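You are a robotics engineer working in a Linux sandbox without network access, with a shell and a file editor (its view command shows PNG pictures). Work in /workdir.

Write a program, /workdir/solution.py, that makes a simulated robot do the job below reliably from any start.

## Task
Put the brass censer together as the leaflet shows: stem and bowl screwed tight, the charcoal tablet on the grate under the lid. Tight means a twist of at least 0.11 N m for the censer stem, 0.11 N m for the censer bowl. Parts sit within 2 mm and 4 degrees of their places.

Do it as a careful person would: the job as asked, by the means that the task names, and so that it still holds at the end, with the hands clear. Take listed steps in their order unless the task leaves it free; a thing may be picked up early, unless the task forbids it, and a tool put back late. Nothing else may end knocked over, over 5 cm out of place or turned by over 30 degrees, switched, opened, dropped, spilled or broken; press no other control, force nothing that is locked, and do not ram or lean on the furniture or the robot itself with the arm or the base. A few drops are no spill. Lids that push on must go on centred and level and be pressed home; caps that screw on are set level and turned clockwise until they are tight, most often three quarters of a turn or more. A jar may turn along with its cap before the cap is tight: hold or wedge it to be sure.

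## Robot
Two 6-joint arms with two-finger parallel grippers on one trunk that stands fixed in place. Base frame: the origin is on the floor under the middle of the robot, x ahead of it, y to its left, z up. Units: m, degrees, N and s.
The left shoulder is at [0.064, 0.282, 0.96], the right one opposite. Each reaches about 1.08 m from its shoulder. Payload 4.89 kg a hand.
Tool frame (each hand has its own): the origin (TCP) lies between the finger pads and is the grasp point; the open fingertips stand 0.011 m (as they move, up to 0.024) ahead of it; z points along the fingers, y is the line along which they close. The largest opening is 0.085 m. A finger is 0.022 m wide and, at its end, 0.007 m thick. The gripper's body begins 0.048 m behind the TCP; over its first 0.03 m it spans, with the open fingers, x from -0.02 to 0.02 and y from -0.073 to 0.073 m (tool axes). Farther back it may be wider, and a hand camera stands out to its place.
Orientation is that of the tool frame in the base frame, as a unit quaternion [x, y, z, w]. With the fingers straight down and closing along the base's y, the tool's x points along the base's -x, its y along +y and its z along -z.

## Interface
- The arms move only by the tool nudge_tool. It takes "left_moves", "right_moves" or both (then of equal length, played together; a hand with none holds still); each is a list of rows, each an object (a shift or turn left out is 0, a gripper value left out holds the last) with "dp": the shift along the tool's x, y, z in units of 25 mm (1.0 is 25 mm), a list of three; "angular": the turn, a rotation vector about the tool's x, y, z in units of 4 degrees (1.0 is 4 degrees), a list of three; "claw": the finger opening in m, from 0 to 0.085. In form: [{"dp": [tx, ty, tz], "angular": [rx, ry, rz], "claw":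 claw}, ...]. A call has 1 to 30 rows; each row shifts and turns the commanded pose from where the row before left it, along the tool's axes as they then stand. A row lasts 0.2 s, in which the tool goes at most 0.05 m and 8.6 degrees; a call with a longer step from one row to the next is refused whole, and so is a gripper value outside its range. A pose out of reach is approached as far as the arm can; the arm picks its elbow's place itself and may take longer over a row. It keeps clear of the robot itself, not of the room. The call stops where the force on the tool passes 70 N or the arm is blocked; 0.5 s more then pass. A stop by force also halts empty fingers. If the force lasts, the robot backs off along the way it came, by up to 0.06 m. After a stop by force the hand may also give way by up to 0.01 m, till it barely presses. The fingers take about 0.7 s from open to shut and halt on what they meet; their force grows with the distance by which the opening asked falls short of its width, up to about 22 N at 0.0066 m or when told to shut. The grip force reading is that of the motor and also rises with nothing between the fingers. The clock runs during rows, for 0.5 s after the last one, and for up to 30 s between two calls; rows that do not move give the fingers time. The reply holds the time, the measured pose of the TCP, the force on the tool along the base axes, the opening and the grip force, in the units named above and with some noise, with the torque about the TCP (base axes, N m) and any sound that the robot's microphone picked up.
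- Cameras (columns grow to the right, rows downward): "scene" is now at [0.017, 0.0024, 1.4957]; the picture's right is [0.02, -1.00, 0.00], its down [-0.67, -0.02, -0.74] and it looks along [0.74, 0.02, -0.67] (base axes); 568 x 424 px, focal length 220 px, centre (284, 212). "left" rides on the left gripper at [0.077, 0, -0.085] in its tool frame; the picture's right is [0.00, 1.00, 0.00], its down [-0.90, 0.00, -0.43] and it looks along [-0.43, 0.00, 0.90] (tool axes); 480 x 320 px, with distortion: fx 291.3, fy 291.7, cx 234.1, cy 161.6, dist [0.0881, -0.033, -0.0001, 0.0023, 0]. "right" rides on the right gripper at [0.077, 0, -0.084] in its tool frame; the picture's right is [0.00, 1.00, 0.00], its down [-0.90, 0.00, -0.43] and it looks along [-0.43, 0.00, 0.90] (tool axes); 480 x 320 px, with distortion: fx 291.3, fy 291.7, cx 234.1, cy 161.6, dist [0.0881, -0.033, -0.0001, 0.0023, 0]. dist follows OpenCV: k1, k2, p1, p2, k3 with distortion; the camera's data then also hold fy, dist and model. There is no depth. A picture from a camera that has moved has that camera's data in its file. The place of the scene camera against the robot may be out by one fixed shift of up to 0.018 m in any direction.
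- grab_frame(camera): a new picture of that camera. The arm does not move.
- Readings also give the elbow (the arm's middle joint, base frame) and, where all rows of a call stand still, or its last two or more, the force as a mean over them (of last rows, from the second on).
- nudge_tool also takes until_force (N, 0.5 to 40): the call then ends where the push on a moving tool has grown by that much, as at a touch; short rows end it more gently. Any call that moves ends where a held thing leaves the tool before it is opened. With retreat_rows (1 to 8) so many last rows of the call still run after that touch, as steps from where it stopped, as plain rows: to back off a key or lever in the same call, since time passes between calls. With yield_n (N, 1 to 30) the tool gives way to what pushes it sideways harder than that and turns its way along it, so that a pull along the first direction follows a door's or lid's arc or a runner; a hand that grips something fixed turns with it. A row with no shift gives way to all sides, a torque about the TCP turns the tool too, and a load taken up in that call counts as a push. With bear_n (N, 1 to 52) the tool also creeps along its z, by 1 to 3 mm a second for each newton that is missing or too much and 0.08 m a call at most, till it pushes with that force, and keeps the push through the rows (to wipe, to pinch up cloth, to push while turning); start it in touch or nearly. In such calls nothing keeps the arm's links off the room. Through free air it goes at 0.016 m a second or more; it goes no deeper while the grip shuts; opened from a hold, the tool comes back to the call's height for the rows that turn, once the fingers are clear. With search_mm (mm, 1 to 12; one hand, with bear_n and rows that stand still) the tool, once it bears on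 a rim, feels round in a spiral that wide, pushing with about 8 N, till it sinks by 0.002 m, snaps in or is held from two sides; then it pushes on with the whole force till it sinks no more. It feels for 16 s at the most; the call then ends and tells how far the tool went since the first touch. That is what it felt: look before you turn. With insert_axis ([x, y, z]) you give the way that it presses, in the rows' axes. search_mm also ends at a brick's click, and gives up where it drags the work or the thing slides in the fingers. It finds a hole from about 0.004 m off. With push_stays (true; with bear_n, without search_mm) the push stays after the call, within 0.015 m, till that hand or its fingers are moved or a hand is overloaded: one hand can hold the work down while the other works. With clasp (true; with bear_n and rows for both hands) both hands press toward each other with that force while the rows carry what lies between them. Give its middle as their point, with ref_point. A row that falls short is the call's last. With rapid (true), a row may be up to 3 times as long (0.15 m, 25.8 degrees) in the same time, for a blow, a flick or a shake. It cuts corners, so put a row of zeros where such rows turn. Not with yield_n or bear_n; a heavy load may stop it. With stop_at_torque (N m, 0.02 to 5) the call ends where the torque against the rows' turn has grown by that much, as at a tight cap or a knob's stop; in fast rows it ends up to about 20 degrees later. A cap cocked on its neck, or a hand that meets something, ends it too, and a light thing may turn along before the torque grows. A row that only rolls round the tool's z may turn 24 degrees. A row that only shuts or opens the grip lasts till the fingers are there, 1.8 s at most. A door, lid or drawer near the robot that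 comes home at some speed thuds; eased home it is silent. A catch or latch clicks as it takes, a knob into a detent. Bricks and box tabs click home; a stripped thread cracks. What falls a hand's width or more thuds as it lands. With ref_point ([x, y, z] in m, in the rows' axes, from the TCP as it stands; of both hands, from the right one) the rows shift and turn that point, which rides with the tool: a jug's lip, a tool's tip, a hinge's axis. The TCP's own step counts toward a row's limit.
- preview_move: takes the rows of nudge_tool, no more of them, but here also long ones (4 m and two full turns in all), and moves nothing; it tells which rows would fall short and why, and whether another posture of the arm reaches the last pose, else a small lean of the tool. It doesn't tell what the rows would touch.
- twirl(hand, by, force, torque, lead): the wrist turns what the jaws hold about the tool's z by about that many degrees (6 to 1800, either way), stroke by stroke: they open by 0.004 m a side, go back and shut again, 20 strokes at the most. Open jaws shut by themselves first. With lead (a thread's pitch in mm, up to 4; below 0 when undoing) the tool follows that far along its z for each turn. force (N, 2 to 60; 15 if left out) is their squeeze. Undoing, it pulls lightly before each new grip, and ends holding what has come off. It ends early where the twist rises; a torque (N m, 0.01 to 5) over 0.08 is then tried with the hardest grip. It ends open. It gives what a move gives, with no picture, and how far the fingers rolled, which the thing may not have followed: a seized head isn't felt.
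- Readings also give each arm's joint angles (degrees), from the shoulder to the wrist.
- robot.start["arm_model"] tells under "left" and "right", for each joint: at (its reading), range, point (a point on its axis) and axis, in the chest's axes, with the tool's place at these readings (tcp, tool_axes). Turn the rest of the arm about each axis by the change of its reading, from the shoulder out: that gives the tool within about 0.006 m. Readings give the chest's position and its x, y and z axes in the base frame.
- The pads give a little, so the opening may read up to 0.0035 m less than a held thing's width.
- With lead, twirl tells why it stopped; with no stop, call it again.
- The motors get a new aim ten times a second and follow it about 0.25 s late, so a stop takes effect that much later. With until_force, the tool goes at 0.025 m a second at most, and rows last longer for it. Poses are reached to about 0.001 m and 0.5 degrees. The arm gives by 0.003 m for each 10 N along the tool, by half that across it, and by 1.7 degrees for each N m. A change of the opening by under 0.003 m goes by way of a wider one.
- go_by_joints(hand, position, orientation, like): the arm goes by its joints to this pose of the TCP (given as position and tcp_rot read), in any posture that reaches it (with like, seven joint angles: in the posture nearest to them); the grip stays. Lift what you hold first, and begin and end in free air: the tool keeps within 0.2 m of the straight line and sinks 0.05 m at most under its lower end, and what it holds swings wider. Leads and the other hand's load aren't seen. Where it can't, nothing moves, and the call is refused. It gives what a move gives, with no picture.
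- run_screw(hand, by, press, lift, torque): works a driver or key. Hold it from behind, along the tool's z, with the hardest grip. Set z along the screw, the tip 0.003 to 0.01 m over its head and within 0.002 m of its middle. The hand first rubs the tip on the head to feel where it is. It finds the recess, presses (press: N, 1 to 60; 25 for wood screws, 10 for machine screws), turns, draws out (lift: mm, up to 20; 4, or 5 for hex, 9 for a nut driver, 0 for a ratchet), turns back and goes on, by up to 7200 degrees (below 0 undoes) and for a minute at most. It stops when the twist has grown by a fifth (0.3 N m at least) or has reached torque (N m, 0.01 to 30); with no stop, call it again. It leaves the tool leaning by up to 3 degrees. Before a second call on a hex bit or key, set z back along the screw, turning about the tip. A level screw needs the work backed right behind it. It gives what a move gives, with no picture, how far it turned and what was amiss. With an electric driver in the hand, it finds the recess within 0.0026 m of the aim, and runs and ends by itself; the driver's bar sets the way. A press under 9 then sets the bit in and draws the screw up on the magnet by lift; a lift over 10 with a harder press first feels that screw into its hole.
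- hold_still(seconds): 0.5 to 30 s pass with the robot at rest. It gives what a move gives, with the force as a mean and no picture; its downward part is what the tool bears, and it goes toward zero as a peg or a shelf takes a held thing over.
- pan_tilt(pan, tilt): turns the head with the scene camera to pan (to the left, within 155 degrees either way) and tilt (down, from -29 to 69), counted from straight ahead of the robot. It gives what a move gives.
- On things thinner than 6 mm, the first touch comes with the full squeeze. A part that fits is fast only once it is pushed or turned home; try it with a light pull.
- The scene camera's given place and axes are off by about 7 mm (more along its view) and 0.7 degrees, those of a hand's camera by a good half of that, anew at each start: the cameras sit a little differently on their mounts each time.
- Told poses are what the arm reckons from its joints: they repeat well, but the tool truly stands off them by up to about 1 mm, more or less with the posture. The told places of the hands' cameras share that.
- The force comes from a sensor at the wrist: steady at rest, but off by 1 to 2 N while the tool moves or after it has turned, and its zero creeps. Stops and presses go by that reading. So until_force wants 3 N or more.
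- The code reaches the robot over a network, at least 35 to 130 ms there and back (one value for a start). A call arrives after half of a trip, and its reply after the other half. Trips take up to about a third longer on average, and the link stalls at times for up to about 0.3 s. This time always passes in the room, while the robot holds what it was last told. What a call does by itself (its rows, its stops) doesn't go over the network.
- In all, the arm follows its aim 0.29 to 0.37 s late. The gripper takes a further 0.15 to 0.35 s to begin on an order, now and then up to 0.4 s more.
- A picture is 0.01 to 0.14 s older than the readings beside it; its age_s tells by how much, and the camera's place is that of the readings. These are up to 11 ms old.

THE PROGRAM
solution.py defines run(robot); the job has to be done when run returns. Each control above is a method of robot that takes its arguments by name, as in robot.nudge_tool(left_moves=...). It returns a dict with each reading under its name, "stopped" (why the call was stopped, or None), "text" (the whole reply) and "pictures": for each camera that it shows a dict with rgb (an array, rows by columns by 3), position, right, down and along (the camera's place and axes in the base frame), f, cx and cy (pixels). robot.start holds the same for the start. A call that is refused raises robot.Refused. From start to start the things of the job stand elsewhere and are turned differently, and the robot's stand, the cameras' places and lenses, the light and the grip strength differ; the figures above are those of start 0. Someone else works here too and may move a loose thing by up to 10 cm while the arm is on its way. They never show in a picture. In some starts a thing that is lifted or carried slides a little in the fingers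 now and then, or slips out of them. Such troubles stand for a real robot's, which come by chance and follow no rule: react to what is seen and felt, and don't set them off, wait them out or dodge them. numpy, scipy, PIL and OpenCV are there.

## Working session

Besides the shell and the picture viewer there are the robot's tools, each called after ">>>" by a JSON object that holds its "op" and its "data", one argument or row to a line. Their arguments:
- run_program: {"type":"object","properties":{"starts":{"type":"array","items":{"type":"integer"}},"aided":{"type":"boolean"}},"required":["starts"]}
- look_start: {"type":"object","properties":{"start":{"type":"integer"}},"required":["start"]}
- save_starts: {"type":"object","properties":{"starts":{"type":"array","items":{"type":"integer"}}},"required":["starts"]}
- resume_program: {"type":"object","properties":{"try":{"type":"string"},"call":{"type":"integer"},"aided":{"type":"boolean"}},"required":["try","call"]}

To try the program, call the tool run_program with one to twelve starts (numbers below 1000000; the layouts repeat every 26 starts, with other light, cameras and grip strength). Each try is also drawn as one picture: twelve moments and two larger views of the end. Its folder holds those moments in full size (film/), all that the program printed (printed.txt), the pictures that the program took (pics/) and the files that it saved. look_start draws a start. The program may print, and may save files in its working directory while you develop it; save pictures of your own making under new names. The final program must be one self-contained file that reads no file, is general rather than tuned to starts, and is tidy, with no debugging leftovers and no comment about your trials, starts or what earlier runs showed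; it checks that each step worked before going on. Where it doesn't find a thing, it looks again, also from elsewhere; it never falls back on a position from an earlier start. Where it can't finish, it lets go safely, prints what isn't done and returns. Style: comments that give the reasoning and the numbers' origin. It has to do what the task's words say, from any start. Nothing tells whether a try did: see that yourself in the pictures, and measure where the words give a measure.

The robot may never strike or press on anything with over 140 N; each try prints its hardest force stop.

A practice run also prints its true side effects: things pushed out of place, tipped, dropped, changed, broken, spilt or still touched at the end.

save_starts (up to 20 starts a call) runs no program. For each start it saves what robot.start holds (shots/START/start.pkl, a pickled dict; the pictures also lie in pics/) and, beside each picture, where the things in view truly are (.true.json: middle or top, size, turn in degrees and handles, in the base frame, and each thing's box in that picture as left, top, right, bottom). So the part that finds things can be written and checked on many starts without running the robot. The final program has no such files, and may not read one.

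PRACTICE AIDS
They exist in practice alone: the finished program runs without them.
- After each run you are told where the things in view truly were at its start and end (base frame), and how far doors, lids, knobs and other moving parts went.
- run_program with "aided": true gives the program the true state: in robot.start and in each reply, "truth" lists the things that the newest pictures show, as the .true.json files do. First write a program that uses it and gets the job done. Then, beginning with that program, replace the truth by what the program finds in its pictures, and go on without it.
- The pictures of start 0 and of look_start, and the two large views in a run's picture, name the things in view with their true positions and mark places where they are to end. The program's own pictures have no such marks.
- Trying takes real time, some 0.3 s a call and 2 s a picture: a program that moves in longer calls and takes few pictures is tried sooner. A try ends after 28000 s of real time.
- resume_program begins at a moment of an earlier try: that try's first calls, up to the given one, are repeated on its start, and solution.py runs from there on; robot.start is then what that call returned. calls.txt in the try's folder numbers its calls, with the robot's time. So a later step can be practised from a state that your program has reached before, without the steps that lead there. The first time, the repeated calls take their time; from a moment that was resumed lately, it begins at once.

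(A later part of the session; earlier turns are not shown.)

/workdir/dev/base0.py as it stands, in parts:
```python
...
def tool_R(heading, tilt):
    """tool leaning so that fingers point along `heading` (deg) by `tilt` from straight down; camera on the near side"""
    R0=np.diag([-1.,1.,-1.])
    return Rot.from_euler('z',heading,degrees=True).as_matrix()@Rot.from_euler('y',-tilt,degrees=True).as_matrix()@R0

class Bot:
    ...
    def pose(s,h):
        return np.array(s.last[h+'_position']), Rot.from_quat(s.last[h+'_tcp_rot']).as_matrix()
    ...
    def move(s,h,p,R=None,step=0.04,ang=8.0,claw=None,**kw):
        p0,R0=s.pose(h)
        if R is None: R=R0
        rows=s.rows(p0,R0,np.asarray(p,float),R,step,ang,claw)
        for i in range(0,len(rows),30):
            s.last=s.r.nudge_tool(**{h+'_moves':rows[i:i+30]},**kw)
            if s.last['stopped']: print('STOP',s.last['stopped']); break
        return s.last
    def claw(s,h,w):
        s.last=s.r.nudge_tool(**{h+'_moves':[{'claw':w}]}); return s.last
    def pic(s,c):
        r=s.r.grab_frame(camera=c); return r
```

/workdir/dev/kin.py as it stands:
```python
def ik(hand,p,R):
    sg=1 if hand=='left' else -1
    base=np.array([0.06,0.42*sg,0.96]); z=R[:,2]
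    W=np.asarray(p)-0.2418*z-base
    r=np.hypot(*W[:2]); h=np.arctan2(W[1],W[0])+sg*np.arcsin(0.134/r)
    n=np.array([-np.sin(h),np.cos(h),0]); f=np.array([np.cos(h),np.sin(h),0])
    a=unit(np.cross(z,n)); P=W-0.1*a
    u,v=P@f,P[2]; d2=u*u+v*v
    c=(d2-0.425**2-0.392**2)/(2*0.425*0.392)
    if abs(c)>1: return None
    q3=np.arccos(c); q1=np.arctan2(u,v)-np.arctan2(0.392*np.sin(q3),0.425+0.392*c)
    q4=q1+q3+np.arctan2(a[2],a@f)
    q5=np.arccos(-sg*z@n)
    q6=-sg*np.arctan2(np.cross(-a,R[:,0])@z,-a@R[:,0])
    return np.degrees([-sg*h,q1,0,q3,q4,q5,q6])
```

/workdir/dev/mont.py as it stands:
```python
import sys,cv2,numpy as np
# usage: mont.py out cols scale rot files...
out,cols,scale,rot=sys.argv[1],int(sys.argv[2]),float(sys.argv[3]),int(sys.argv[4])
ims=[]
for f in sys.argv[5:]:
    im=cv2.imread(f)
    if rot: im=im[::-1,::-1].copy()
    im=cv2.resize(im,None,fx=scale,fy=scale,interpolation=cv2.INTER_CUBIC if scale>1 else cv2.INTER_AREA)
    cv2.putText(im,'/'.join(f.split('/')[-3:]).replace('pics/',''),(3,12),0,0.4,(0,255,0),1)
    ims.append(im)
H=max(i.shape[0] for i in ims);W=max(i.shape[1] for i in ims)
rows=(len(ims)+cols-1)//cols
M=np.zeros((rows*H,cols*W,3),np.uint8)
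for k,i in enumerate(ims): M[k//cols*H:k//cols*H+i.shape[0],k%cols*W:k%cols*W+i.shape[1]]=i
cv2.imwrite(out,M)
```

View /workdir/pics/m.png

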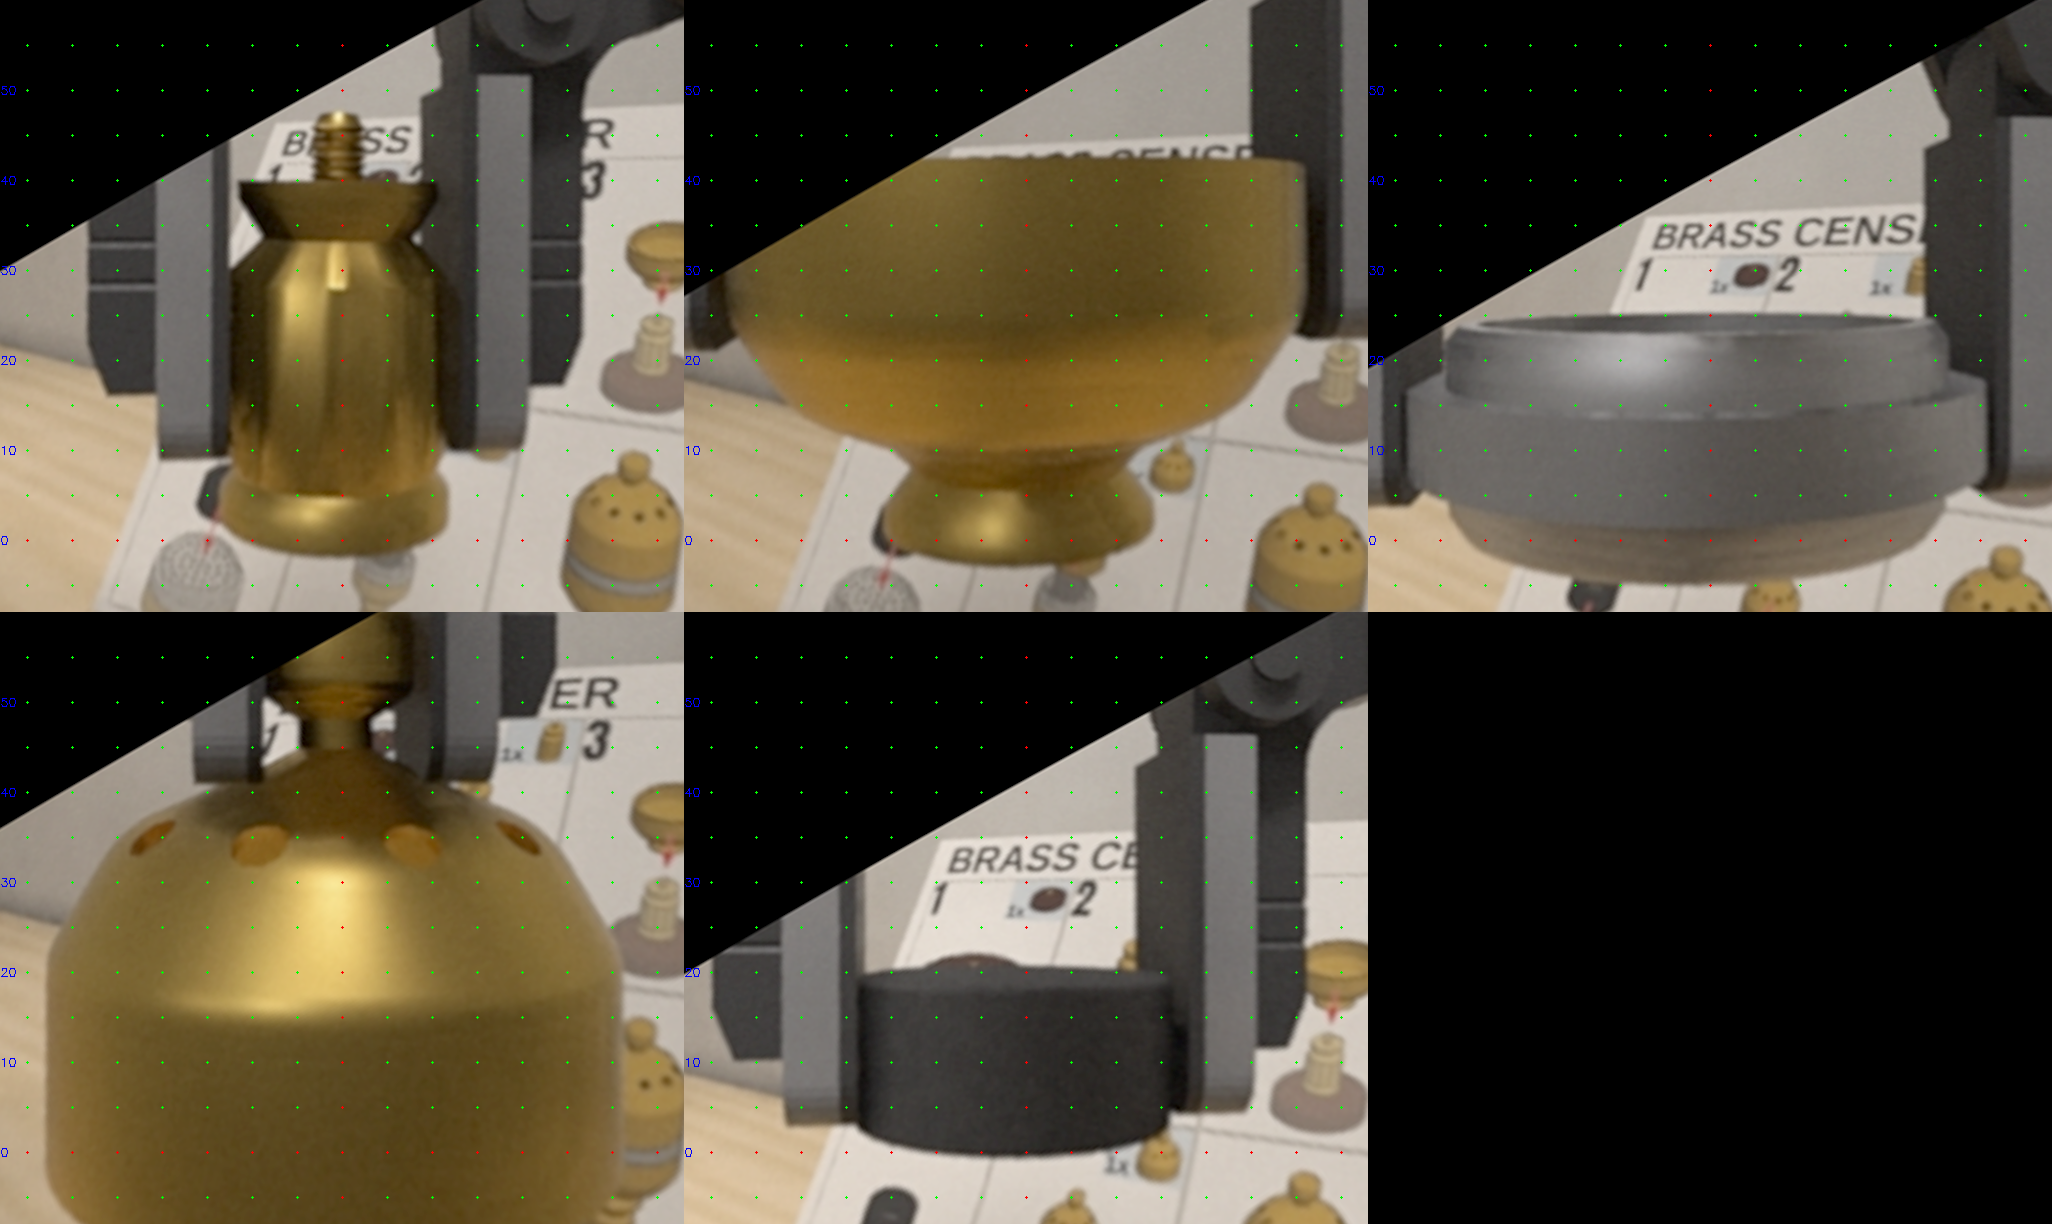

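```bash
cd /workdir; cat > dev/base1.py <<'EOF'
def show(tag,r,h='left'):
    R=Rot.from_quat(r[h+'_tcp_rot']).as_matrix()
    extra={k:v for k,v in r.items() if not (k.startswith('left') or k.startswith('right') or k.startswith('chest') or k in('text','pictures','truth','clock','head pan, tilt','arm_model')) and v}
    print(tag,r['clock'],r[h+'_position'],'j6',r[h+'_joint angles'][-1],'F',r[h+'_wrist_force'],'T',r[h+'_wrist_torque'],'o',r[h+'_opening'],r[h+'_grasp_force'],extra)
def fine(b,h,p,R,**kw):
    b.move(h,p,R,**kw)
    for i in range(2):
        b.last=b.r.nudge_tool(**{h+'_moves':[{},{}]})
        if np.linalg.norm(b.pose(h)[0]-p)<0.00025: break
        b.move(h,p,R)
def truth(b,h,names,pr=True):
    r=b.pic(h); T={t['name']:t for t in r['truth']}
    if pr: print('   truth',[(n,T[n]['centre'],T[n]['yaw'],T[n]['tilt'],T[n]['foot_top_z'],{k:v for k,v in T[n].items() if k not in('name','centre','yaw','tilt','foot_top_z','size')}) for n in names if n in T])
    return T
def take(b,n,gz,w,h='left',hd=0):
    T=truth(b,'scene',[n]); x,y,_=T[n]['centre'] if n in T else b.T[n]['centre']
    R=tool_R(hd+90,0)
    b.move(h,[*b.pose(h)[0][:2],0.92]); b.move(h,[x,y,0.92],R,claw=w)
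    for k in range(3):
        fine(b,h,[x,y,0.83],R); fine(b,h,[x,y,0.74+gz],R,step=0.015)
        T=truth(b,h,[n])
        if n in T and np.hypot(T[n]['centre'][0]-x,T[n]['centre'][1]-y)<0.003: break
        b.move(h,[x,y,0.95],R); T=truth(b,h,[n]); x,y,_=T[n]['centre']
    show('grip',b.claw(h,0)); b.claw(h,w)
    fine(b,h,[x,y,0.74+gz],tool_R(hd,0))
    show('grip',b.claw(h,0))
    return np.array([x,y])
EOF
cat > dev/e3.py <<'EOF'
def run(robot):
    b=Bot(robot); b.T={t['name']:t for t in robot.start['truth']}
    b.move('right',[0.45,-0.5,1.05])
    F=take(b,'censer foot',0.024,0.085); b.claw('left',0.085)
    take(b,'censer stem',0.032,0.05,hd=20)
    b.move('left',b.pose('left')[0]+[0,0,0.09])
    R=tool_R(110,0)
    fine(b,'left',[*F,0.86],R); truth(b,'left',['censer foot','censer stem'])
    fine(b,'left',[*F,0.74+0.025+0.032+0.004],R,step=0.015); truth(b,'left',['censer foot','censer stem'])
    show('above',b.last)
    r=robot.nudge_tool(left_moves=[{'dp':[0,0,0.02]}]*26,until_force=3); show('touch',r)
    truth(b,'left',['censer foot','censer stem'])
    r=robot.nudge_tool(left_moves=[{}]*5,bear_n=5); show('bear',r)
    for i in range(6):
        r=robot.nudge_tool(left_moves=[{'angular':[0,0,2.5]}]*5,bear_n=5,stop_at_torque=0.08); show('turn',r)
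    truth(b,'left',['censer foot','censer stem'])
    print(r['text'])
EOF
cat dev/base0.py dev/kin.py dev/base1.py dev/e3.py > solution.py
```

```text
(no output)
```

>>> {"op": "run_program", "data": {
  "starts": [17],
  "aided": true
}}

```text
start 17: the program ran to its end; ended at 89 s after 68 calls; force stops 0; side effects: censer stem is still touched; picture: runs/006_start17/film.png
truly, at the start (base frame, m): censer foot middle [0.704, -0.098, 0.752], turned -164.0 degrees; censer grate middle [0.829, 0.142, 0.75], turned -126.0 degrees; charcoal tablet middle [0.732, 0.113, 0.747], turned 57.0 degrees; pierced lid middle [0.833, -0.026, 0.767], turned 27.0 degrees; censer stem middle [0.63, 0.106, 0.761], turned 134.0 degrees; censer bowl middle [0.746, 0.038, 0.758], turned 4.0 degrees; long tape strip middle [0.705, 0.555, 0.827], its own corners [[0.706, 0.571, 0.845], [0.69, 0.562, 0.845], [0.703, 0.54, 0.809], [0.719, 0.549, 0.809]], 69% lying open; tape holder middle [0.736, 0.501, 0.791], turned -150.0 degrees
truly, at the end (base frame, m): censer foot middle [0.705, -0.099, 0.752], turned -167.0 degrees; censer grate middle [0.829, 0.142, 0.75], turned -126.0 degrees; pierced lid middle [0.833, -0.026, 0.767], turned 27.0 degrees; censer stem middle [0.705, -0.099, 0.782], turned -76.0 degrees; censer bowl middle [0.746, 0.038, 0.758], turned 4.0 degrees; censer leaflet middle [1.036, 0.167, 0.873], turned -81.0 degrees
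, -164.0, 0, [0.74, 0.765], {}), ('censer stem', [0.705, -0.099, 0.791], -136.0, 0, [0.769, 0.812], {})]
above 73.5 [0.7043, -0.0982, 0.801] j6 139.7 F [-2.2, -4.6, 3.0] T [0.69, -0.2, 0.07] o 0.0232 30.6 {}
touch 77.4 [0.7043, -0.0979, 0.7949] j6 139.7 F [0.5, 0.1, -1.6] T [-0.02, 0.06, 0.0] o 0.0232 30.9 {'stopped': "stopped in row 16 (left hand): the force on the tool changed by as much as was asked; the commanded pose now lies on the row's line, as far along as the tool got", 'stopped in row 16 (left hand)': "the force on the tool changed by as much as was asked; the commanded pose now lies on the row's line, as far along as the tool got"}
   truth [('censer foot', [0.705, -0.099, 0.754], -164.0, 0, [0.741, 0.767], {}), ('censer stem', [0.705, -0.099, 0.785], -136.0, 0, [0.763, 0.806], {})]
bear 79.2 [0.7043, -0.0982, 0.7935] j6 139.7 F [-0.6, 1.1, 3.4] T [-0.01, 0.08, 0.0] o 0.0232 30.7 {}
turn 80.9 [0.704, -0.0984, 0.7935] j6 89.7 F [1.3, 1.0, 3.1] T [-0.16, 0.17, 0.01] o 0.0232 30.5 {}
turn 82.6 [0.7044, -0.0988, 0.793] j6 39.7 F [2.8, 5.4, 3.2] T [-0.63, 0.24, -0.04] o 0.0232 31.1 {}
turn 84.3 [0.7043, -0.0992, 0.7929] j6 -10.5 F [0.5, 6.1, 4.3] T [-1.04, 0.32, -0.08] o 0.0232 30.8 {}
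turn 86.0 [0.7041, -0.0993, 0.7927] j6 -60.3 F [-0.5, 9.2, 3.7] T [-1.41, 0.22, -0.09] o 0.0232 30.4 {}
turn 87.7 [0.704, -0.0992, 0.7928] j6 -110.4 F [0.2, 10.1, 3.3] T [-1.54, 0.26, -0.13] o 0.0232 31.2 {}
turn 89.4 [0.7042, -0.0987, 0.7926] j6 -160.5 F [0.7, 13.0, 3.3] T [-1.56, 0.33, -0.12] o 0.0232 31.1 {}
   truth [('censer foot', [0.705, -0.099, 0.752], -167.0, 0, [0.74, 0.765], {}), ('censer stem', [0.705, -0.099, 0.782], -76.0, 0, [0.761, 0.803], {})]
clock: 89.4
left_position: [0.7042, -0.0987, 0.7926]
left_tcp_rot: [0.996, -0.087, 0.0, 0.001]
left_wrist_force: [0.7, 13.0, 3.3]
left_wrist_torque: [-1.56, 0.33, -0.12]
left_opening: 0.0232
left_grasp_force: 31.1
left_joint angles: [29.5, 57.0, 0.0, 56.6, 113.7, 89.9, -160.5]
left_elbow: [0.367, 0.2382, 1.1911]
right_position: [0.45, -0.4996, 1.0501]
right_tcp_rot: [0.0, 1.0, -0.001, 0.0]
right_wrist_force: [-0.2, 0.2, 0.2]
right_wrist_torque: [-0.03, -0.03, 0.0]
right_opening: 0.0853
right_grasp_force: 0.1
right_joint angles: [-31.1, -14.9, 0.0, 116.5, 101.7, 90.1, -31.2]
right_elbow: [-0.03, -0.358, 1.3711]
left joints allow a turn about the tool's z of: [10.0, -330.0]
chest position: [-0.0004, 0.0001, 0.9599]
chest axes: [[1.0, 0.0, 0.0003], [0.0, 1.0, 0.0], [-0.0003, 0.0, 1.0]]
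head pan, tilt: [-3.3, 46.8]
```

```bash
cd /workdir; head -16 runs/006_start17/printed.txt; tail -22 runs/006_start17/calls.txt; python3 dev/mont.py pics/m.png 3 1.3 0 $(ls runs/006_start17/pics/*_left.png | tail -n +2)
```

```text
   truth [('censer foot', [0.704, -0.098, 0.752], -164.0, 0, [0.74, 0.765], {})]
   truth [('censer foot', [0.704, -0.098, 0.752], -164.0, 0, [0.74, 0.765], {})]
grip 20.1 [0.7038, -0.0979, 0.764] j6 119.5 F [-1.0, -4.4, 3.3] T [0.65, -0.05, 0.05] o 0.0589 31.1 {}
grip 30.8 [0.7046, -0.0979, 0.7633] j6 29.5 F [0.1, 0.3, 0.2] T [-0.03, 0.01, 0.01] o 0.0589 30.3 {}
   truth [('censer stem', [0.63, 0.106, 0.761], 134.0, 0, [0.74, 0.782], {})]
   truth [('censer stem', [0.63, 0.106, 0.761], 134.0, 0, [0.74, 0.782], {})]
grip 48.9 [0.6296, 0.1057, 0.7713] j6 126.9 F [-1.0, -5.0, 4.0] T [0.72, -0.04, 0.08] o 0.0232 30.6 {}
grip 59.5 [0.6305, 0.1056, 0.7717] j6 37.0 F [-0.4, -0.3, 1.1] T [0.06, -0.05, 0.01] o 0.0232 31.4 {}
   truth [('censer foot', [0.704, -0.098, 0.752], -164.0, 0, [0.74, 0.765], {}), ('censer stem', [0.705, -0.099, 0.85], -135.0, 0, [0.829, 0.871], {})]
   truth [('censer foot', [0.704, -0.098, 0.752], -164.0, 0, [0.74, 0.765], {}), ('censer stem', [0.705, -0.099, 0.791], -136.0, 0, [0.769, 0.812], {})]
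above 73.5 [0.7043, -0.0982, 0.801] j6 139.7 F [-2.2, -4.6, 3.0] T [0.69, -0.2, 0.07] o 0.0232 30.6 {}
touch 77.4 [0.7043, -0.0979, 0.7949] j6 139.7 F [0.5, 0.1, -1.6] T [-0.02, 0.06, 0.0] o 0.0232 30.9 {'stopped': "stopped in row 16 (left hand): the force on the tool changed by as much as was asked; the commanded pose now lies on the row's line, as far along as the tool got", 'stopped in row 16 (left hand)': "the force on the tool changed by as much as was asked; the commanded pose now lies on the row's line, as far along as the tool got"}
   truth [('censer foot', [0.705, -0.099, 0.754], -164.0, 0, [0.741, 0.767], {}), ('censer stem', [0.705, -0.099, 0.785], -136.0, 0, [0.763, 0.806], {})]
bear 79.2 [0.7043, -0.0982, 0.7935] j6 139.7 F [-0.6, 1.1, 3.4] T [-0.01, 0.08, 0.0] o 0.0232 30.7 {}
turn 80.9 [0.704, -0.0984, 0.7935] j6 89.7 F [1.3, 1.0, 3.1] T [-0.16, 0.17, 0.01] o 0.0232 30.5 {}
turn 82.6 [0.7044, -0.0988, 0.793] j6 39.7 F [2.8, 5.4, 3.2] T [-0.63, 0.24, -0.04] o 0.0232 31.1 {}
47 63.9 s nudge_tool
48 65.0 s nudge_tool
49 65.9 s nudge_tool
50 67.0 s nudge_tool
51 67.9 s nudge_tool
52 68.0 s grab_frame
53 69.5 s nudge_tool
54 70.6 s nudge_tool
55 71.5 s nudge_tool
56 72.6 s nudge_tool
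57 73.5 s nudge_tool
58 73.5 s grab_frame
59 77.4 s nudge_tool
60 77.5 s grab_frame
61 79.2 s nudge_tool
62 80.9 s nudge_tool
63 82.6 s nudge_tool
64 84.3 s nudge_tool
65 86.0 s nudge_tool
66 87.7 s nudge_tool
67 89.4 s nudge_tool
68 89.5 s grab_frame
```

View /workdir/pics/m.png

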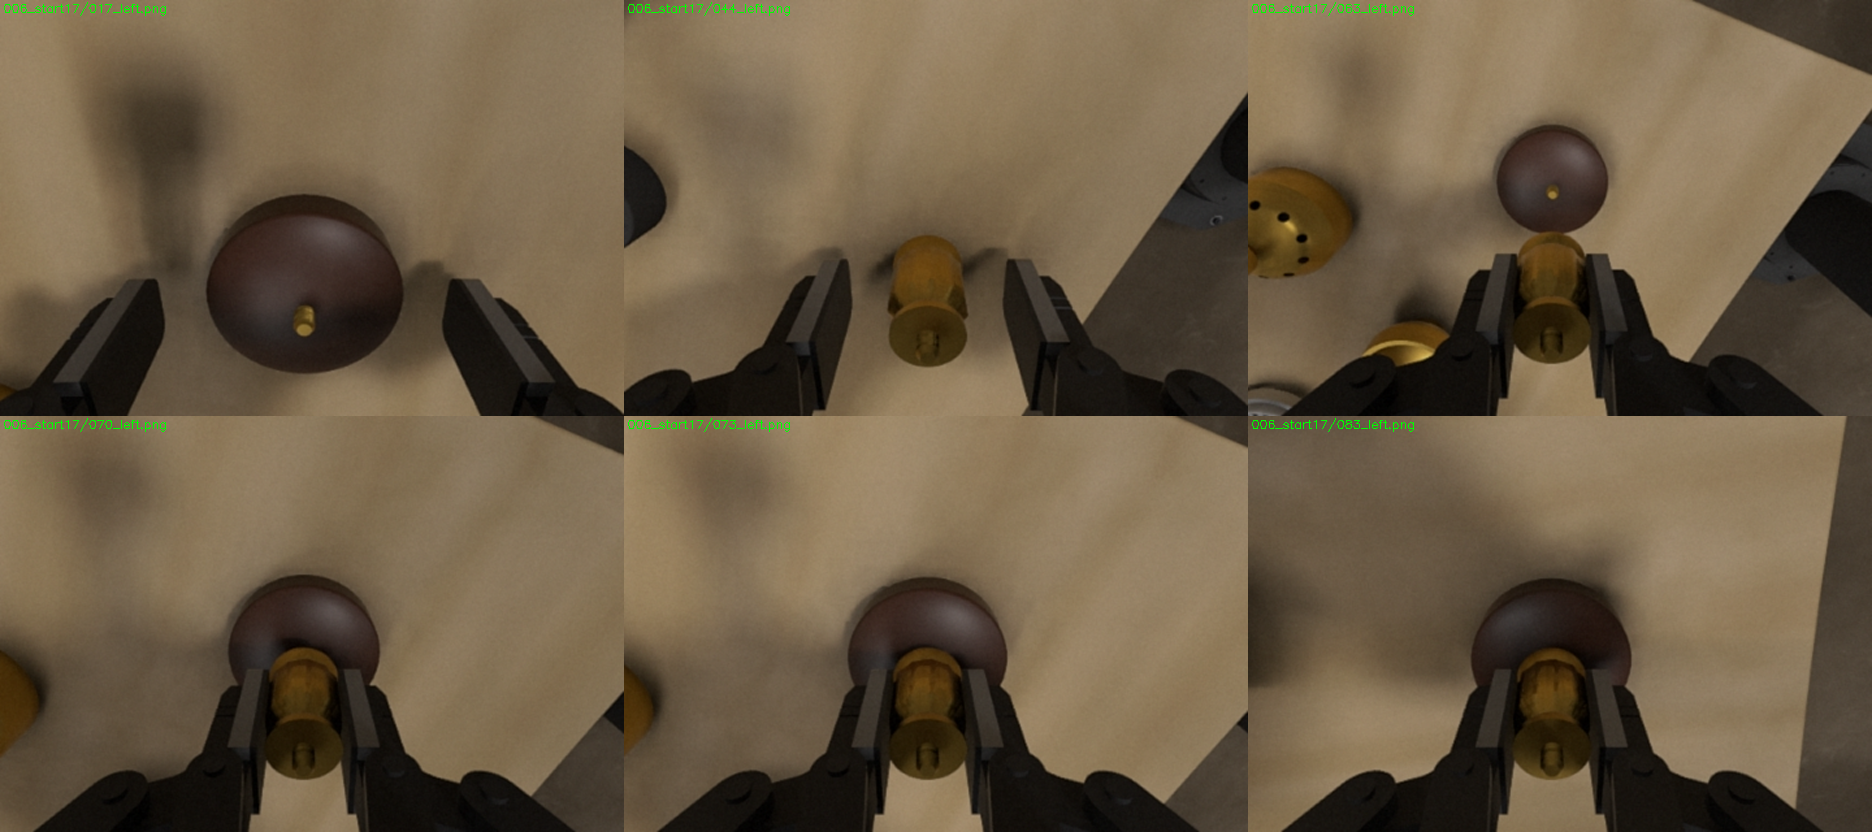

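```bash
cd /workdir; cat > dev/e4.py <<'EOF'
def run(robot):
    b=Bot(robot)
    N=['censer foot','censer stem']
    for k in range(5):
        show('open',b.claw('left',0.034))
        if k==0:
            for i in range(8):
                r=robot.nudge_tool(left_moves=[{'angular':[0,0,-5]}]*2+[{}]*3); show('free',r)
        else:
            r=robot.nudge_tool(left_moves=[{'angular':[0,0,-5]}]*16+[{}]*3); show('free',r)
        show('shut',b.claw('left',0))
        r=robot.nudge_tool(left_moves=[{}]*3+[{'angular':[0,0,3.2]}]*25,bear_n=10,stop_at_torque=0.08); show('turn',r)
        truth(b,'left',N)
        if r['stopped']: break
    show('still',robot.hold_still(seconds=1))
EOF
cat dev/base0.py dev/kin.py dev/base1.py dev/e4.py > solution.py
```

```text
(no output)
```

>>> {"op": "resume_program", "data": {
  "try": "runs/006_start17",
  "call": 67,
  "aided": true
}}

```text
start 17: the program ran to its end; ended at 124 s after 18 calls; force stops 0; side effects: none; picture: runs/007_start17/film.png
truly, at the start (base frame, m): censer foot middle [0.704, -0.098, 0.752], turned -164.0 degrees; censer grate middle [0.829, 0.142, 0.75], turned -126.0 degrees; charcoal tablet middle [0.732, 0.113, 0.747], turned 57.0 degrees; pierced lid middle [0.833, -0.026, 0.767], turned 27.0 degrees; censer stem middle [0.63, 0.106, 0.761], turned 134.0 degrees; censer bowl middle [0.746, 0.038, 0.758], turned 4.0 degrees; long tape strip middle [0.705, 0.555, 0.827], its own corners [[0.706, 0.571, 0.845], [0.69, 0.562, 0.845], [0.703, 0.54, 0.809], [0.719, 0.549, 0.809]], 69% lying open; tape holder middle [0.736, 0.501, 0.791], turned -150.0 degrees
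truly, at the end (base frame, m): censer foot middle [0.724, -0.12, 0.752], turned -13.0 degrees; censer grate middle [0.829, 0.142, 0.75], turned -126.0 degrees; pierced lid middle [0.833, -0.026, 0.767], turned 27.0 degrees; censer stem middle [0.724, -0.12, 0.781], turned 121.0 degrees; censer bowl middle [0.746, 0.038, 0.758], turned 4.0 degrees; censer leaflet middle [1.036, 0.167, 0.873], turned -81.0 degrees
open 91.5 [0.7039, -0.0986, 0.7925] j6 -160.6 F [2.9, 11.1, -8.3] T [-1.63, 0.18, -0.15] o 0.0341 0.1 {}
free 93.2 [0.7039, -0.0986, 0.7859] j6 -120.5 F [2.8, 10.8, -7.6] T [-1.58, 0.18, -0.15] o 0.0344 0.1 {}
free 94.9 [0.704, -0.0986, 0.7859] j6 -80.5 F [2.3, 10.4, -7.3] T [-1.53, 0.12, -0.14] o 0.0344 0.1 {}
free 96.6 [0.704, -0.0986, 0.7855] j6 -40.4 F [2.1, 8.6, -6.0] T [-1.27, 0.13, -0.12] o 0.0344 0.0 {}
free 98.3 [0.7038, -0.0984, 0.7854] j6 -0.5 F [2.0, 6.4, -5.2] T [-0.94, 0.14, -0.1] o 0.0341 0.0 {}
free 100.0 [0.7039, -0.0983, 0.7854] j6 39.4 F [1.5, 4.0, -3.5] T [-0.6, 0.11, -0.07] o 0.0341 0.0 {}
free 101.8 [0.7038, -0.0983, 0.7854] j6 79.5 F [1.5, 2.5, -2.3] T [-0.37, 0.15, -0.04] o 0.0344 0.0 {}
free 103.5 [0.704, -0.0982, 0.7853] j6 119.4 F [1.1, 1.0, -0.5] T [-0.14, 0.13, -0.01] o 0.0341 0.1 {}
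free 105.2 [0.704, -0.0983, 0.7854] j6 159.5 F [0.9, -0.8, 0.4] T [0.12, 0.12, 0.0] o 0.0344 0.1 {}
shut 106.5 [0.704, -0.0983, 0.7855] j6 159.4 F [0.9, -0.9, 0.5] T [0.13, 0.12, 0.0] o 0.0232 31.1 {}
turn 112.8 [0.7044, -0.0989, 0.7841] j6 -160.6 F [1.9, 11.7, 8.3] T [-1.66, 0.15, -0.15] o 0.0232 30.5 {}
   truth [('censer foot', [0.705, -0.099, 0.752], -168.0, 0, [0.74, 0.765], {}), ('censer stem', [0.705, -0.099, 0.781], -34.0, 0, [0.76, 0.802], {})]
open 114.6 [0.7044, -0.0989, 0.7842] j6 -160.6 F [2.9, 11.4, -7.8] T [-1.66, 0.17, -0.17] o 0.0341 0.1 {}
free 119.1 [0.7038, -0.0988, 0.7784] j6 159.6 F [-0.7, 0.7, 6.5] T [-0.09, 0.22, -0.04] o 0.0344 0.7 {}
shut 120.6 [0.7043, -0.0981, 0.7796] j6 159.8 F [-1.6, 1.7, 9.7] T [0.06, 0.04, 0.04] o 0.0 20.7 {}
turn 122.3 [0.705, -0.0971, 0.7798] j6 146.8 F [0.9, 0.0, 0.3] T [0.0, 0.18, -0.01] o 0.0 23.4 {'stopped': 'stopped in row 6 (left hand): the held thing left the tool; the commanded pose is now the measured one', 'stopped in row 6 (left hand)': 'the held thing left the tool; the commanded pose is now the measured one'}
   truth [('censer foot', [0.724, -0.12, 0.752], -13.0, 0, [0.74, 0.765], {}), ('censer stem', [0.724, -0.12, 0.781], 121.0, 0, [0.76, 0.802], {})]
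still 124.0 [0.7055, -0.0968, 0.78] j6 147.2 F [0.7, -0.2, 0.1] T [0.03, 0.09, -0.01] o 0.0 23.5 {}
```

```bash
cd /workdir; cat > dev/e5.py <<'EOF'
def dz(mm,n=1,ang=0): return [{'dp':[0,0,mm/25/n],'angular':[0,0,ang/4/n]}]*n
def run(robot):
    b=Bot(robot)
    N=['censer foot','censer stem']
    go=lambda rows,**k: robot.nudge_tool(left_moves=rows,**k)
    show('start',go([{}]*3))
    for i in range(10):
        show('down',go(dz(1)+[{}]*3))
        if i in(3,4,5): truth(b,'left',N)
    for i in range(3): show('turn',go(dz(0.28,8,100)+[{}]*3))
    for k in range(5):
        show('ease',go(dz(-2.5)+[{}]*3))
        show('open',b.claw('left',0.034))
        show('free',go(dz(0,15,-300)+[{}]*3))
        show('shut',b.claw('left',0))
        show('push',go(dz(2.5)+[{}]*3))
        for i in range(3):
            r=go(dz(0.28,10,100)+[{}]*3,stop_at_torque=0.06); show('turn',r)
            if r['stopped']: break
        truth(b,'left',N)
        if r['stopped']: break
    show('still',robot.hold_still(seconds=1))
EOF
cat dev/base0.py dev/kin.py dev/base1.py dev/e5.py > solution.py
```

```text
(no output)
```

>>> {"op": "resume_program", "data": {
  "try": "runs/006_start17",
  "call": 57,
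  "aided": true
}}

```text
start 17: the program ran to its end; ended at 204 s after 63 calls; force stops 0; side effects: censer stem is still touched; picture: runs/008_start17/film.png
truly, at the start (base frame, m): censer foot middle [0.704, -0.098, 0.752], turned -164.0 degrees; censer grate middle [0.829, 0.142, 0.75], turned -126.0 degrees; charcoal tablet middle [0.732, 0.113, 0.747], turned 57.0 degrees; pierced lid middle [0.833, -0.026, 0.767], turned 27.0 degrees; censer stem middle [0.63, 0.106, 0.761], turned 134.0 degrees; censer bowl middle [0.746, 0.038, 0.758], turned 4.0 degrees; long tape strip middle [0.705, 0.555, 0.827], its own corners [[0.706, 0.571, 0.845], [0.69, 0.562, 0.845], [0.703, 0.54, 0.809], [0.719, 0.549, 0.809]], 69% lying open; tape holder middle [0.736, 0.501, 0.791], turned -150.0 degrees
truly, at the end (base frame, m): censer foot middle [0.704, -0.099, 0.752], turned 176.0 degrees; censer grate middle [0.829, 0.142, 0.75], turned -126.0 degrees; pierced lid middle [0.833, -0.026, 0.767], turned 27.0 degrees; censer stem middle [0.704, -0.099, 0.779], turned -136.0 degrees; censer bowl middle [0.746, 0.038, 0.758], turned 4.0 degrees; censer leaflet middle [1.036, 0.167, 0.873], turned -81.0 degrees
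 F [0.4, 3.3, 0.4] T [-0.71, 0.05, -0.04] o 0.0232 30.8 {}
turn 157.2 [0.7034, -0.0987, 0.7931] j6 -60.5 F [0.6, 3.6, 0.5] T [-0.64, 0.1, -0.05] o 0.0232 31.2 {}
turn 160.5 [0.7038, -0.0985, 0.7928] j6 -160.3 F [-0.8, 2.8, 2.7] T [-0.26, -0.01, -0.01] o 0.0232 30.9 {}
   truth [('censer foot', [0.705, -0.099, 0.752], -178.0, 0, [0.74, 0.765], {}), ('censer stem', [0.705, -0.099, 0.78], 104.0, 0, [0.759, 0.801], {})]
ease 162.1 [0.7038, -0.0985, 0.7933] j6 -160.3 F [-0.5, 1.3, -1.3] T [-0.21, -0.11, -0.03] o 0.0232 30.6 {}
open 163.4 [0.7038, -0.0986, 0.7934] j6 -160.3 F [0.6, 2.1, -1.5] T [-0.31, 0.06, -0.03] o 0.0341 0.0 {}
free 167.7 [0.7035, -0.0983, 0.7934] j6 139.5 F [-1.7, -9.5, 6.5] T [1.39, -0.06, 0.12] o 0.0341 0.0 {}
shut 169.0 [0.7035, -0.0984, 0.7935] j6 139.5 F [-1.9, -9.4, 6.5] T [1.36, -0.09, 0.12] o 0.0232 30.6 {}
push 170.5 [0.7035, -0.0984, 0.7935] j6 139.5 F [-2.3, -8.8, 10.1] T [1.37, -0.02, 0.13] o 0.0232 30.4 {}
turn 173.8 [0.704, -0.0986, 0.7933] j6 39.5 F [0.5, 5.0, 0.8] T [-0.63, 0.14, -0.06] o 0.0232 30.9 {}
turn 177.1 [0.7038, -0.0989, 0.7931] j6 -60.5 F [0.7, 5.2, 0.4] T [-0.79, 0.16, -0.06] o 0.0232 30.6 {}
turn 180.8 [0.7038, -0.0984, 0.793] j6 -160.4 F [-1.4, 2.2, 2.0] T [-0.18, -0.04, -0.02] o 0.0232 30.8 {}
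   truth [('censer foot', [0.705, -0.098, 0.752], 114.0, 0, [0.74, 0.765], {}), ('censer stem', [0.705, -0.098, 0.779], 164.0, 0, [0.758, 0.8], {})]
ease 182.4 [0.7039, -0.0984, 0.793] j6 -160.4 F [-0.2, 2.0, -2.0] T [-0.27, -0.08, -0.04] o 0.0232 30.7 {}
open 183.7 [0.704, -0.0984, 0.794] j6 -160.4 F [0.0, 1.2, -2.1] T [-0.17, -0.03, -0.02] o 0.0341 0.1 {}
free 188.0 [0.7037, -0.0983, 0.7935] j6 139.4 F [-2.4, -9.9, 5.9] T [1.46, -0.15, 0.12] o 0.0341 0.1 {}
shut 189.3 [0.7038, -0.0983, 0.7936] j6 139.4 F [-2.3, -9.9, 6.2] T [1.47, -0.18, 0.13] o 0.0232 30.7 {}
push 190.8 [0.7038, -0.0984, 0.7936] j6 139.4 F [-3.2, -9.6, 9.8] T [1.52, -0.17, 0.13] o 0.0232 30.5 {}
turn 194.5 [0.7045, -0.0991, 0.7936] j6 39.6 F [0.5, 5.3, 1.0] T [-0.74, 0.04, -0.04] o 0.0232 30.9 {}
turn 198.2 [0.7046, -0.0984, 0.7935] j6 -60.6 F [0.5, 4.5, 0.5] T [-0.67, 0.06, -0.03] o 0.0232 30.5 {}
turn 202.3 [0.7038, -0.0989, 0.7933] j6 -160.3 F [0.5, 1.7, 2.8] T [-0.26, 0.09, 0.0] o 0.0232 30.8 {}
   truth [('censer foot', [0.704, -0.099, 0.752], 176.0, 0, [0.74, 0.765], {}), ('censer stem', [0.704, -0.099, 0.779], -136.0, 0, [0.758, 0.8], {})]
still 204.0 [0.7038, -0.0989, 0.7933] j6 -160.3 F [0.4, 1.9, 2.6] T [-0.28, 0.07, -0.02] o 0.0232 30.8 {}
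```

```bash
cd /workdir; cat runs/008_start17/printed.txt | cut -c1-230 | head -32
```

```text
start 74.8 [0.7043, -0.0981, 0.8008] j6 139.7 F [-1.7, -4.6, 2.8] T [0.68, -0.14, 0.07] o 0.0232 30.6 {}
down 76.3 [0.7043, -0.0982, 0.8004] j6 139.7 F [-1.5, -4.7, 2.8] T [0.7, -0.11, 0.07] o 0.0232 30.8 {}
down 77.8 [0.7045, -0.0982, 0.7993] j6 139.7 F [-0.9, -4.6, 2.9] T [0.69, -0.02, 0.07] o 0.0232 30.7 {}
down 79.3 [0.7045, -0.0983, 0.7978] j6 139.7 F [-1.0, -4.2, 2.9] T [0.62, -0.04, 0.08] o 0.0232 30.9 {}
down 80.8 [0.7037, -0.0979, 0.7971] j6 139.7 F [-1.4, -4.2, 2.4] T [0.62, -0.1, 0.08] o 0.0232 30.2 {}
   truth [('censer foot', [0.704, -0.098, 0.752], -164.0, 0, [0.74, 0.765], {}), ('censer stem', [0.704, -0.099, 0.787], -136.0, 0, [0.766, 0.808], {})]
down 82.4 [0.7037, -0.098, 0.7958] j6 139.7 F [-1.2, -4.2, 2.4] T [0.65, -0.09, 0.07] o 0.0232 30.9 {}
   truth [('censer foot', [0.704, -0.098, 0.752], -164.0, 0, [0.74, 0.765], {}), ('censer stem', [0.704, -0.099, 0.785], -136.0, 0, [0.764, 0.806], {})]
down 84.0 [0.7037, -0.098, 0.7957] j6 139.7 F [-1.4, -4.1, 3.0] T [0.66, -0.1, 0.07] o 0.0232 30.8 {}
   truth [('censer foot', [0.704, -0.098, 0.752], -164.0, 0, [0.74, 0.765], {}), ('censer stem', [0.704, -0.099, 0.785], -136.0, 0, [0.764, 0.806], {})]
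down 85.6 [0.7038, -0.098, 0.7942] j6 139.7 F [-1.8, -4.5, 2.5] T [0.67, -0.16, 0.07] o 0.0232 31.1 {}
down 87.1 [0.7039, -0.0982, 0.7934] j6 139.7 F [-1.5, -5.0, 4.3] T [0.74, -0.13, 0.08] o 0.0232 30.6 {}
down 88.6 [0.7039, -0.0982, 0.7933] j6 139.7 F [-1.5, -5.1, 6.2] T [0.8, -0.11, 0.08] o 0.0232 31.1 {}
down 90.1 [0.7039, -0.0982, 0.7933] j6 139.7 F [-2.0, -4.9, 8.3] T [0.83, -0.13, 0.08] o 0.0232 31.0 {}
turn 93.0 [0.7039, -0.0987, 0.7929] j6 39.5 F [-1.4, -0.3, 5.3] T [0.08, 0.01, 0.02] o 0.0232 31.1 {}
turn 95.9 [0.7034, -0.0986, 0.7929] j6 -60.6 F [0.7, 4.0, 2.1] T [-0.79, 0.17, -0.02] o 0.0232 30.3 {}
turn 98.8 [0.7036, -0.0982, 0.7926] j6 -160.6 F [0.8, 6.9, -1.6] T [-0.93, -0.03, -0.06] o 0.0232 30.5 {}
ease 100.3 [0.7036, -0.0982, 0.7931] j6 -160.4 F [0.9, 6.2, -5.5] T [-0.91, -0.01, -0.07] o 0.0232 30.8 {}
open 102.0 [0.7037, -0.0983, 0.7934] j6 -160.4 F [1.1, 6.9, -4.0] T [-1.01, 0.02, -0.08] o 0.0341 0.0 {}
free 106.3 [0.7037, -0.0983, 0.7938] j6 139.5 F [-1.3, -4.7, 3.6] T [0.69, -0.09, 0.07] o 0.0344 0.1 {}
shut 107.7 [0.7037, -0.0983, 0.7939] j6 139.5 F [-1.1, -4.4, 4.0] T [0.65, -0.07, 0.07] o 0.0232 30.7 {}
push 109.2 [0.7038, -0.0984, 0.7939] j6 139.5 F [-2.2, -3.6, 9.2] T [0.67, -0.02, 0.06] o 0.0232 30.8 {}
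turn 112.5 [0.7042, -0.0986, 0.7936] j6 39.4 F [-0.2, 5.7, 0.5] T [-0.73, 0.01, -0.05] o 0.0232 30.7 {}
turn 116.2 [0.7045, -0.0988, 0.793] j6 -60.3 F [0.0, 5.1, 0.5] T [-0.6, 0.09, -0.06] o 0.0232 30.5 {}
turn 119.5 [0.7045, -0.0987, 0.7927] j6 -160.6 F [-0.8, 2.1, 2.6] T [-0.17, 0.01, 0.0] o 0.0232 30.9 {}
   truth [('censer foot', [0.705, -0.099, 0.752], -170.0, 0, [0.74, 0.765], {}), ('censer stem', [0.705, -0.099, 0.781], -16.0, 0, [0.76, 0.802], {})]
ease 121.1 [0.7045, -0.0987, 0.7928] j6 -160.6 F [0.9, 1.7, -1.0] T [-0.21, 0.05, -0.01] o 0.0232 30.5 {}
open 122.4 [0.7045, -0.0988, 0.794] j6 -160.6 F [0.7, 1.9, -1.3] T [-0.29, 0.07, -0.02] o 0.0341 0.1 {}
free 126.7 [0.7042, -0.0986, 0.7936] j6 139.5 F [-1.6, -9.4, 6.3] T [1.38, -0.04, 0.12] o 0.0344 0.0 {}
shut 128.0 [0.7041, -0.0986, 0.7937] j6 139.5 F [-1.8, -9.6, 6.6] T [1.4, -0.08, 0.13] o 0.0232 31.0 {}
push 129.5 [0.7042, -0.0987, 0.7936] j6 139.5 F [-2.5, -9.0, 12.2] T [1.45, 0.02, 0.13] o 0.0232 31.2 {}
turn 133.2 [0.7041, -0.0988, 0.7936] j6 39.6 F [0.4, 3.2, 2.0] T [-0.65, 0.08, -0.04] o 0.0232 30.5 {}
```

```bash
cd /workdir; tail -2 runs/008_start17/calls.txt; cat > dev/e6.py <<'EOF'
def dz(mm,n=1,ang=0): return [{'dp':[0,0,mm/25/n],'angular':[0,0,ang/4/n]}]*n
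def run(robot):
    b=Bot(robot)
    N=['censer foot','censer stem']
    go=lambda rows,**k: robot.nudge_tool(left_moves=rows,**k)
    show('ease',go(dz(-2.5)+[{}]*3))
    show('open',b.claw('left',0.034))
    show('free',go(dz(0,15,-300)+dz(3.5)+[{}]*3))
    show('shut',b.claw('left',0))
    for p in (5,4,4,4):
        show('push',go(dz(p,2)+[{}]*5))
        for i in range(4):
            show(' turn',go(dz(0,4,8)+[{}]*5))
        truth(b,'left',N)
    show('ease',go(dz(-17,4)+[{}]*5))
    show('open',b.claw('left',0.034)); show('still',go([{}]*5))
    truth(b,'left',N)
    show('up',go(dz(-80,4)+[{}]*5))
    show('3mm',go(dz(3,30)));show('3mm',go(dz(3,30)))
    show('1mm',go(dz(1,30)));show('1mm',go(dz(1,30)));show('1mm',go(dz(1,30)))
    show('3mm roll',go(dz(3,30,60)));show('3mm roll',go(dz(3,30,-60)))
    show('1mm roll',go(dz(1,30,300)));show('1mm roll',go(dz(1,30,-300)));show('1mm roll',go(dz(1,30,300)));show('1mm roll',go(dz(1,30,-300)))
    show('3mm roll',go(dz(3,30,300)));show('3mm roll',go(dz(3,30,-300)))
EOF
cat dev/base0.py dev/kin.py dev/base1.py dev/e6.py > solution.py
```

```text
119 202.4 s grab_frame
120 204.0 s hold_still
```

>>> {"op": "resume_program", "data": {
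  "try": "runs/008_start17",
  "call": 120,
  "aided": true
}}

```text
start 17: the program ran to its end; ended at 355 s after 46 calls; force stops 0; side effects: none; picture: runs/009_start17/film.png
truly, at the start (base frame, m): censer foot middle [0.704, -0.098, 0.752], turned -164.0 degrees; censer grate middle [0.829, 0.142, 0.75], turned -126.0 degrees; charcoal tablet middle [0.732, 0.113, 0.747], turned 57.0 degrees; pierced lid middle [0.833, -0.026, 0.767], turned 27.0 degrees; censer stem middle [0.63, 0.106, 0.761], turned 134.0 degrees; censer bowl middle [0.746, 0.038, 0.758], turned 4.0 degrees; long tape strip middle [0.705, 0.555, 0.827], its own corners [[0.706, 0.571, 0.845], [0.69, 0.562, 0.845], [0.703, 0.54, 0.809], [0.719, 0.549, 0.809]], 69% lying open; tape holder middle [0.736, 0.501, 0.791], turned -150.0 degrees
truly, at the end (base frame, m): censer foot middle [0.705, -0.1, 0.752], turned 99.0 degrees; censer grate middle [0.829, 0.142, 0.75], turned -126.0 degrees; charcoal tablet middle [0.732, 0.113, 0.747], turned 57.0 degrees; pierced lid middle [0.833, -0.026, 0.767], turned 27.0 degrees; censer stem middle [0.705, -0.1, 0.779], turned 128.0 degrees; censer bowl middle [0.746, 0.038, 0.758], turned 4.0 degrees; censer leaflet middle [1.036, 0.167, 0.873], turned -81.0 degrees
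, 0.03, 0.09] o 0.0236 31.2 {}
 turn 254.0 [0.705, -0.0988, 0.7811] j6 35.6 F [-1.0, -5.3, 18.5] T [0.77, 0.09, 0.1] o 0.0232 30.5 {}
 turn 256.5 [0.7052, -0.0988, 0.781] j6 27.6 F [-0.6, -5.4, 18.6] T [0.76, -0.02, 0.08] o 0.0232 30.8 {}
 turn 259.0 [0.7053, -0.0987, 0.7809] j6 19.8 F [-0.3, -4.6, 18.2] T [0.63, -0.02, 0.08] o 0.0232 31.0 {}
 turn 261.5 [0.7051, -0.0986, 0.7809] j6 11.4 F [-1.0, -4.5, 17.5] T [0.7, 0.0, 0.06] o 0.0232 30.9 {}
   truth [('censer foot', [0.706, -0.099, 0.752], 97.0, 0, [0.74, 0.765], {}), ('censer stem', [0.706, -0.099, 0.779], 125.0, 0, [0.758, 0.8], {})]
ease 264.1 [0.7037, -0.0981, 0.7891] j6 11.3 F [-1.2, -3.5, 2.0] T [0.52, -0.1, 0.03] o 0.0232 30.4 {}
open 265.4 [0.7039, -0.0984, 0.7902] j6 11.3 F [-0.1, -3.0, 2.2] T [0.45, 0.05, 0.04] o 0.0335 0.1 {}
still 267.1 [0.7039, -0.0984, 0.7902] j6 11.3 F [-0.3, -3.5, 2.5] T [0.52, 0.01, 0.05] o 0.0335 0.1 {}
   truth [('censer foot', [0.705, -0.1, 0.752], 99.0, 0, [0.74, 0.765], {}), ('censer stem', [0.705, -0.1, 0.779], 128.0, 0, [0.758, 0.8], {})]
up 269.7 [0.7038, -0.0984, 0.87] j6 11.3 F [0.0, -4.1, 1.7] T [0.6, 0.06, 0.04] o 0.0335 0.0 {}
3mm 276.4 [0.7037, -0.0984, 0.8668] j6 11.3 F [-0.3, -3.9, 2.3] T [0.58, 0.02, 0.05] o 0.0335 0.0 {}
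3mm 283.1 [0.7038, -0.0982, 0.8638] j6 11.4 F [-0.3, -3.4, 2.8] T [0.51, 0.02, 0.05] o 0.0335 0.0 {}
1mm 289.8 [0.7038, -0.0982, 0.8638] j6 11.4 F [-0.4, -3.6, 2.5] T [0.53, 0.0, 0.05] o 0.0335 0.2 {}
1mm 296.5 [0.7038, -0.0982, 0.8638] j6 11.4 F [-0.5, -3.5, 2.6] T [0.52, 0.0, 0.05] o 0.0335 0.1 {}
1mm 303.2 [0.7038, -0.0982, 0.8638] j6 11.4 F [-0.8, -3.5, 2.2] T [0.51, -0.06, 0.04] o 0.0335 0.0 {}
3mm roll 309.9 [0.7035, -0.0983, 0.8607] j6 -48.6 F [0.3, -0.6, 0.6] T [0.1, 0.05, 0.0] o 0.0335 0.0 {}
3mm roll 316.6 [0.7036, -0.0985, 0.8582] j6 11.4 F [0.0, -3.6, 2.8] T [0.53, 0.08, 0.05] o 0.0335 0.1 {}
1mm roll 321.1 [0.7034, -0.099, 0.858] j6 -175.4 F [0.9, 1.9, -1.4] T [-0.26, 0.09, -0.03] o 0.0335 0.0 {}
1mm roll 327.8 [0.7033, -0.0993, 0.8574] j6 124.7 F [-1.2, -8.8, 5.9] T [1.3, 0.01, 0.11] o 0.0335 0.0 {}
1mm roll 334.5 [0.7031, -0.0992, 0.8578] j6 -175.3 F [0.5, 1.5, -1.4] T [-0.21, 0.05, -0.03] o 0.0335 0.1 {}
1mm roll 341.2 [0.7032, -0.0991, 0.8573] j6 124.6 F [-1.1, -8.6, 6.4] T [1.27, 0.02, 0.12] o 0.0335 0.0 {}
3mm roll 347.9 [0.7034, -0.0992, 0.8546] j6 -175.4 F [0.9, 1.8, -1.4] T [-0.26, 0.1, -0.03] o 0.0335 0.1 {}
3mm roll 354.6 [0.7031, -0.0994, 0.8516] j6 125.0 F [-1.0, -9.5, 5.9] T [1.41, 0.02, 0.1] o 0.0335 0.0 {}
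```

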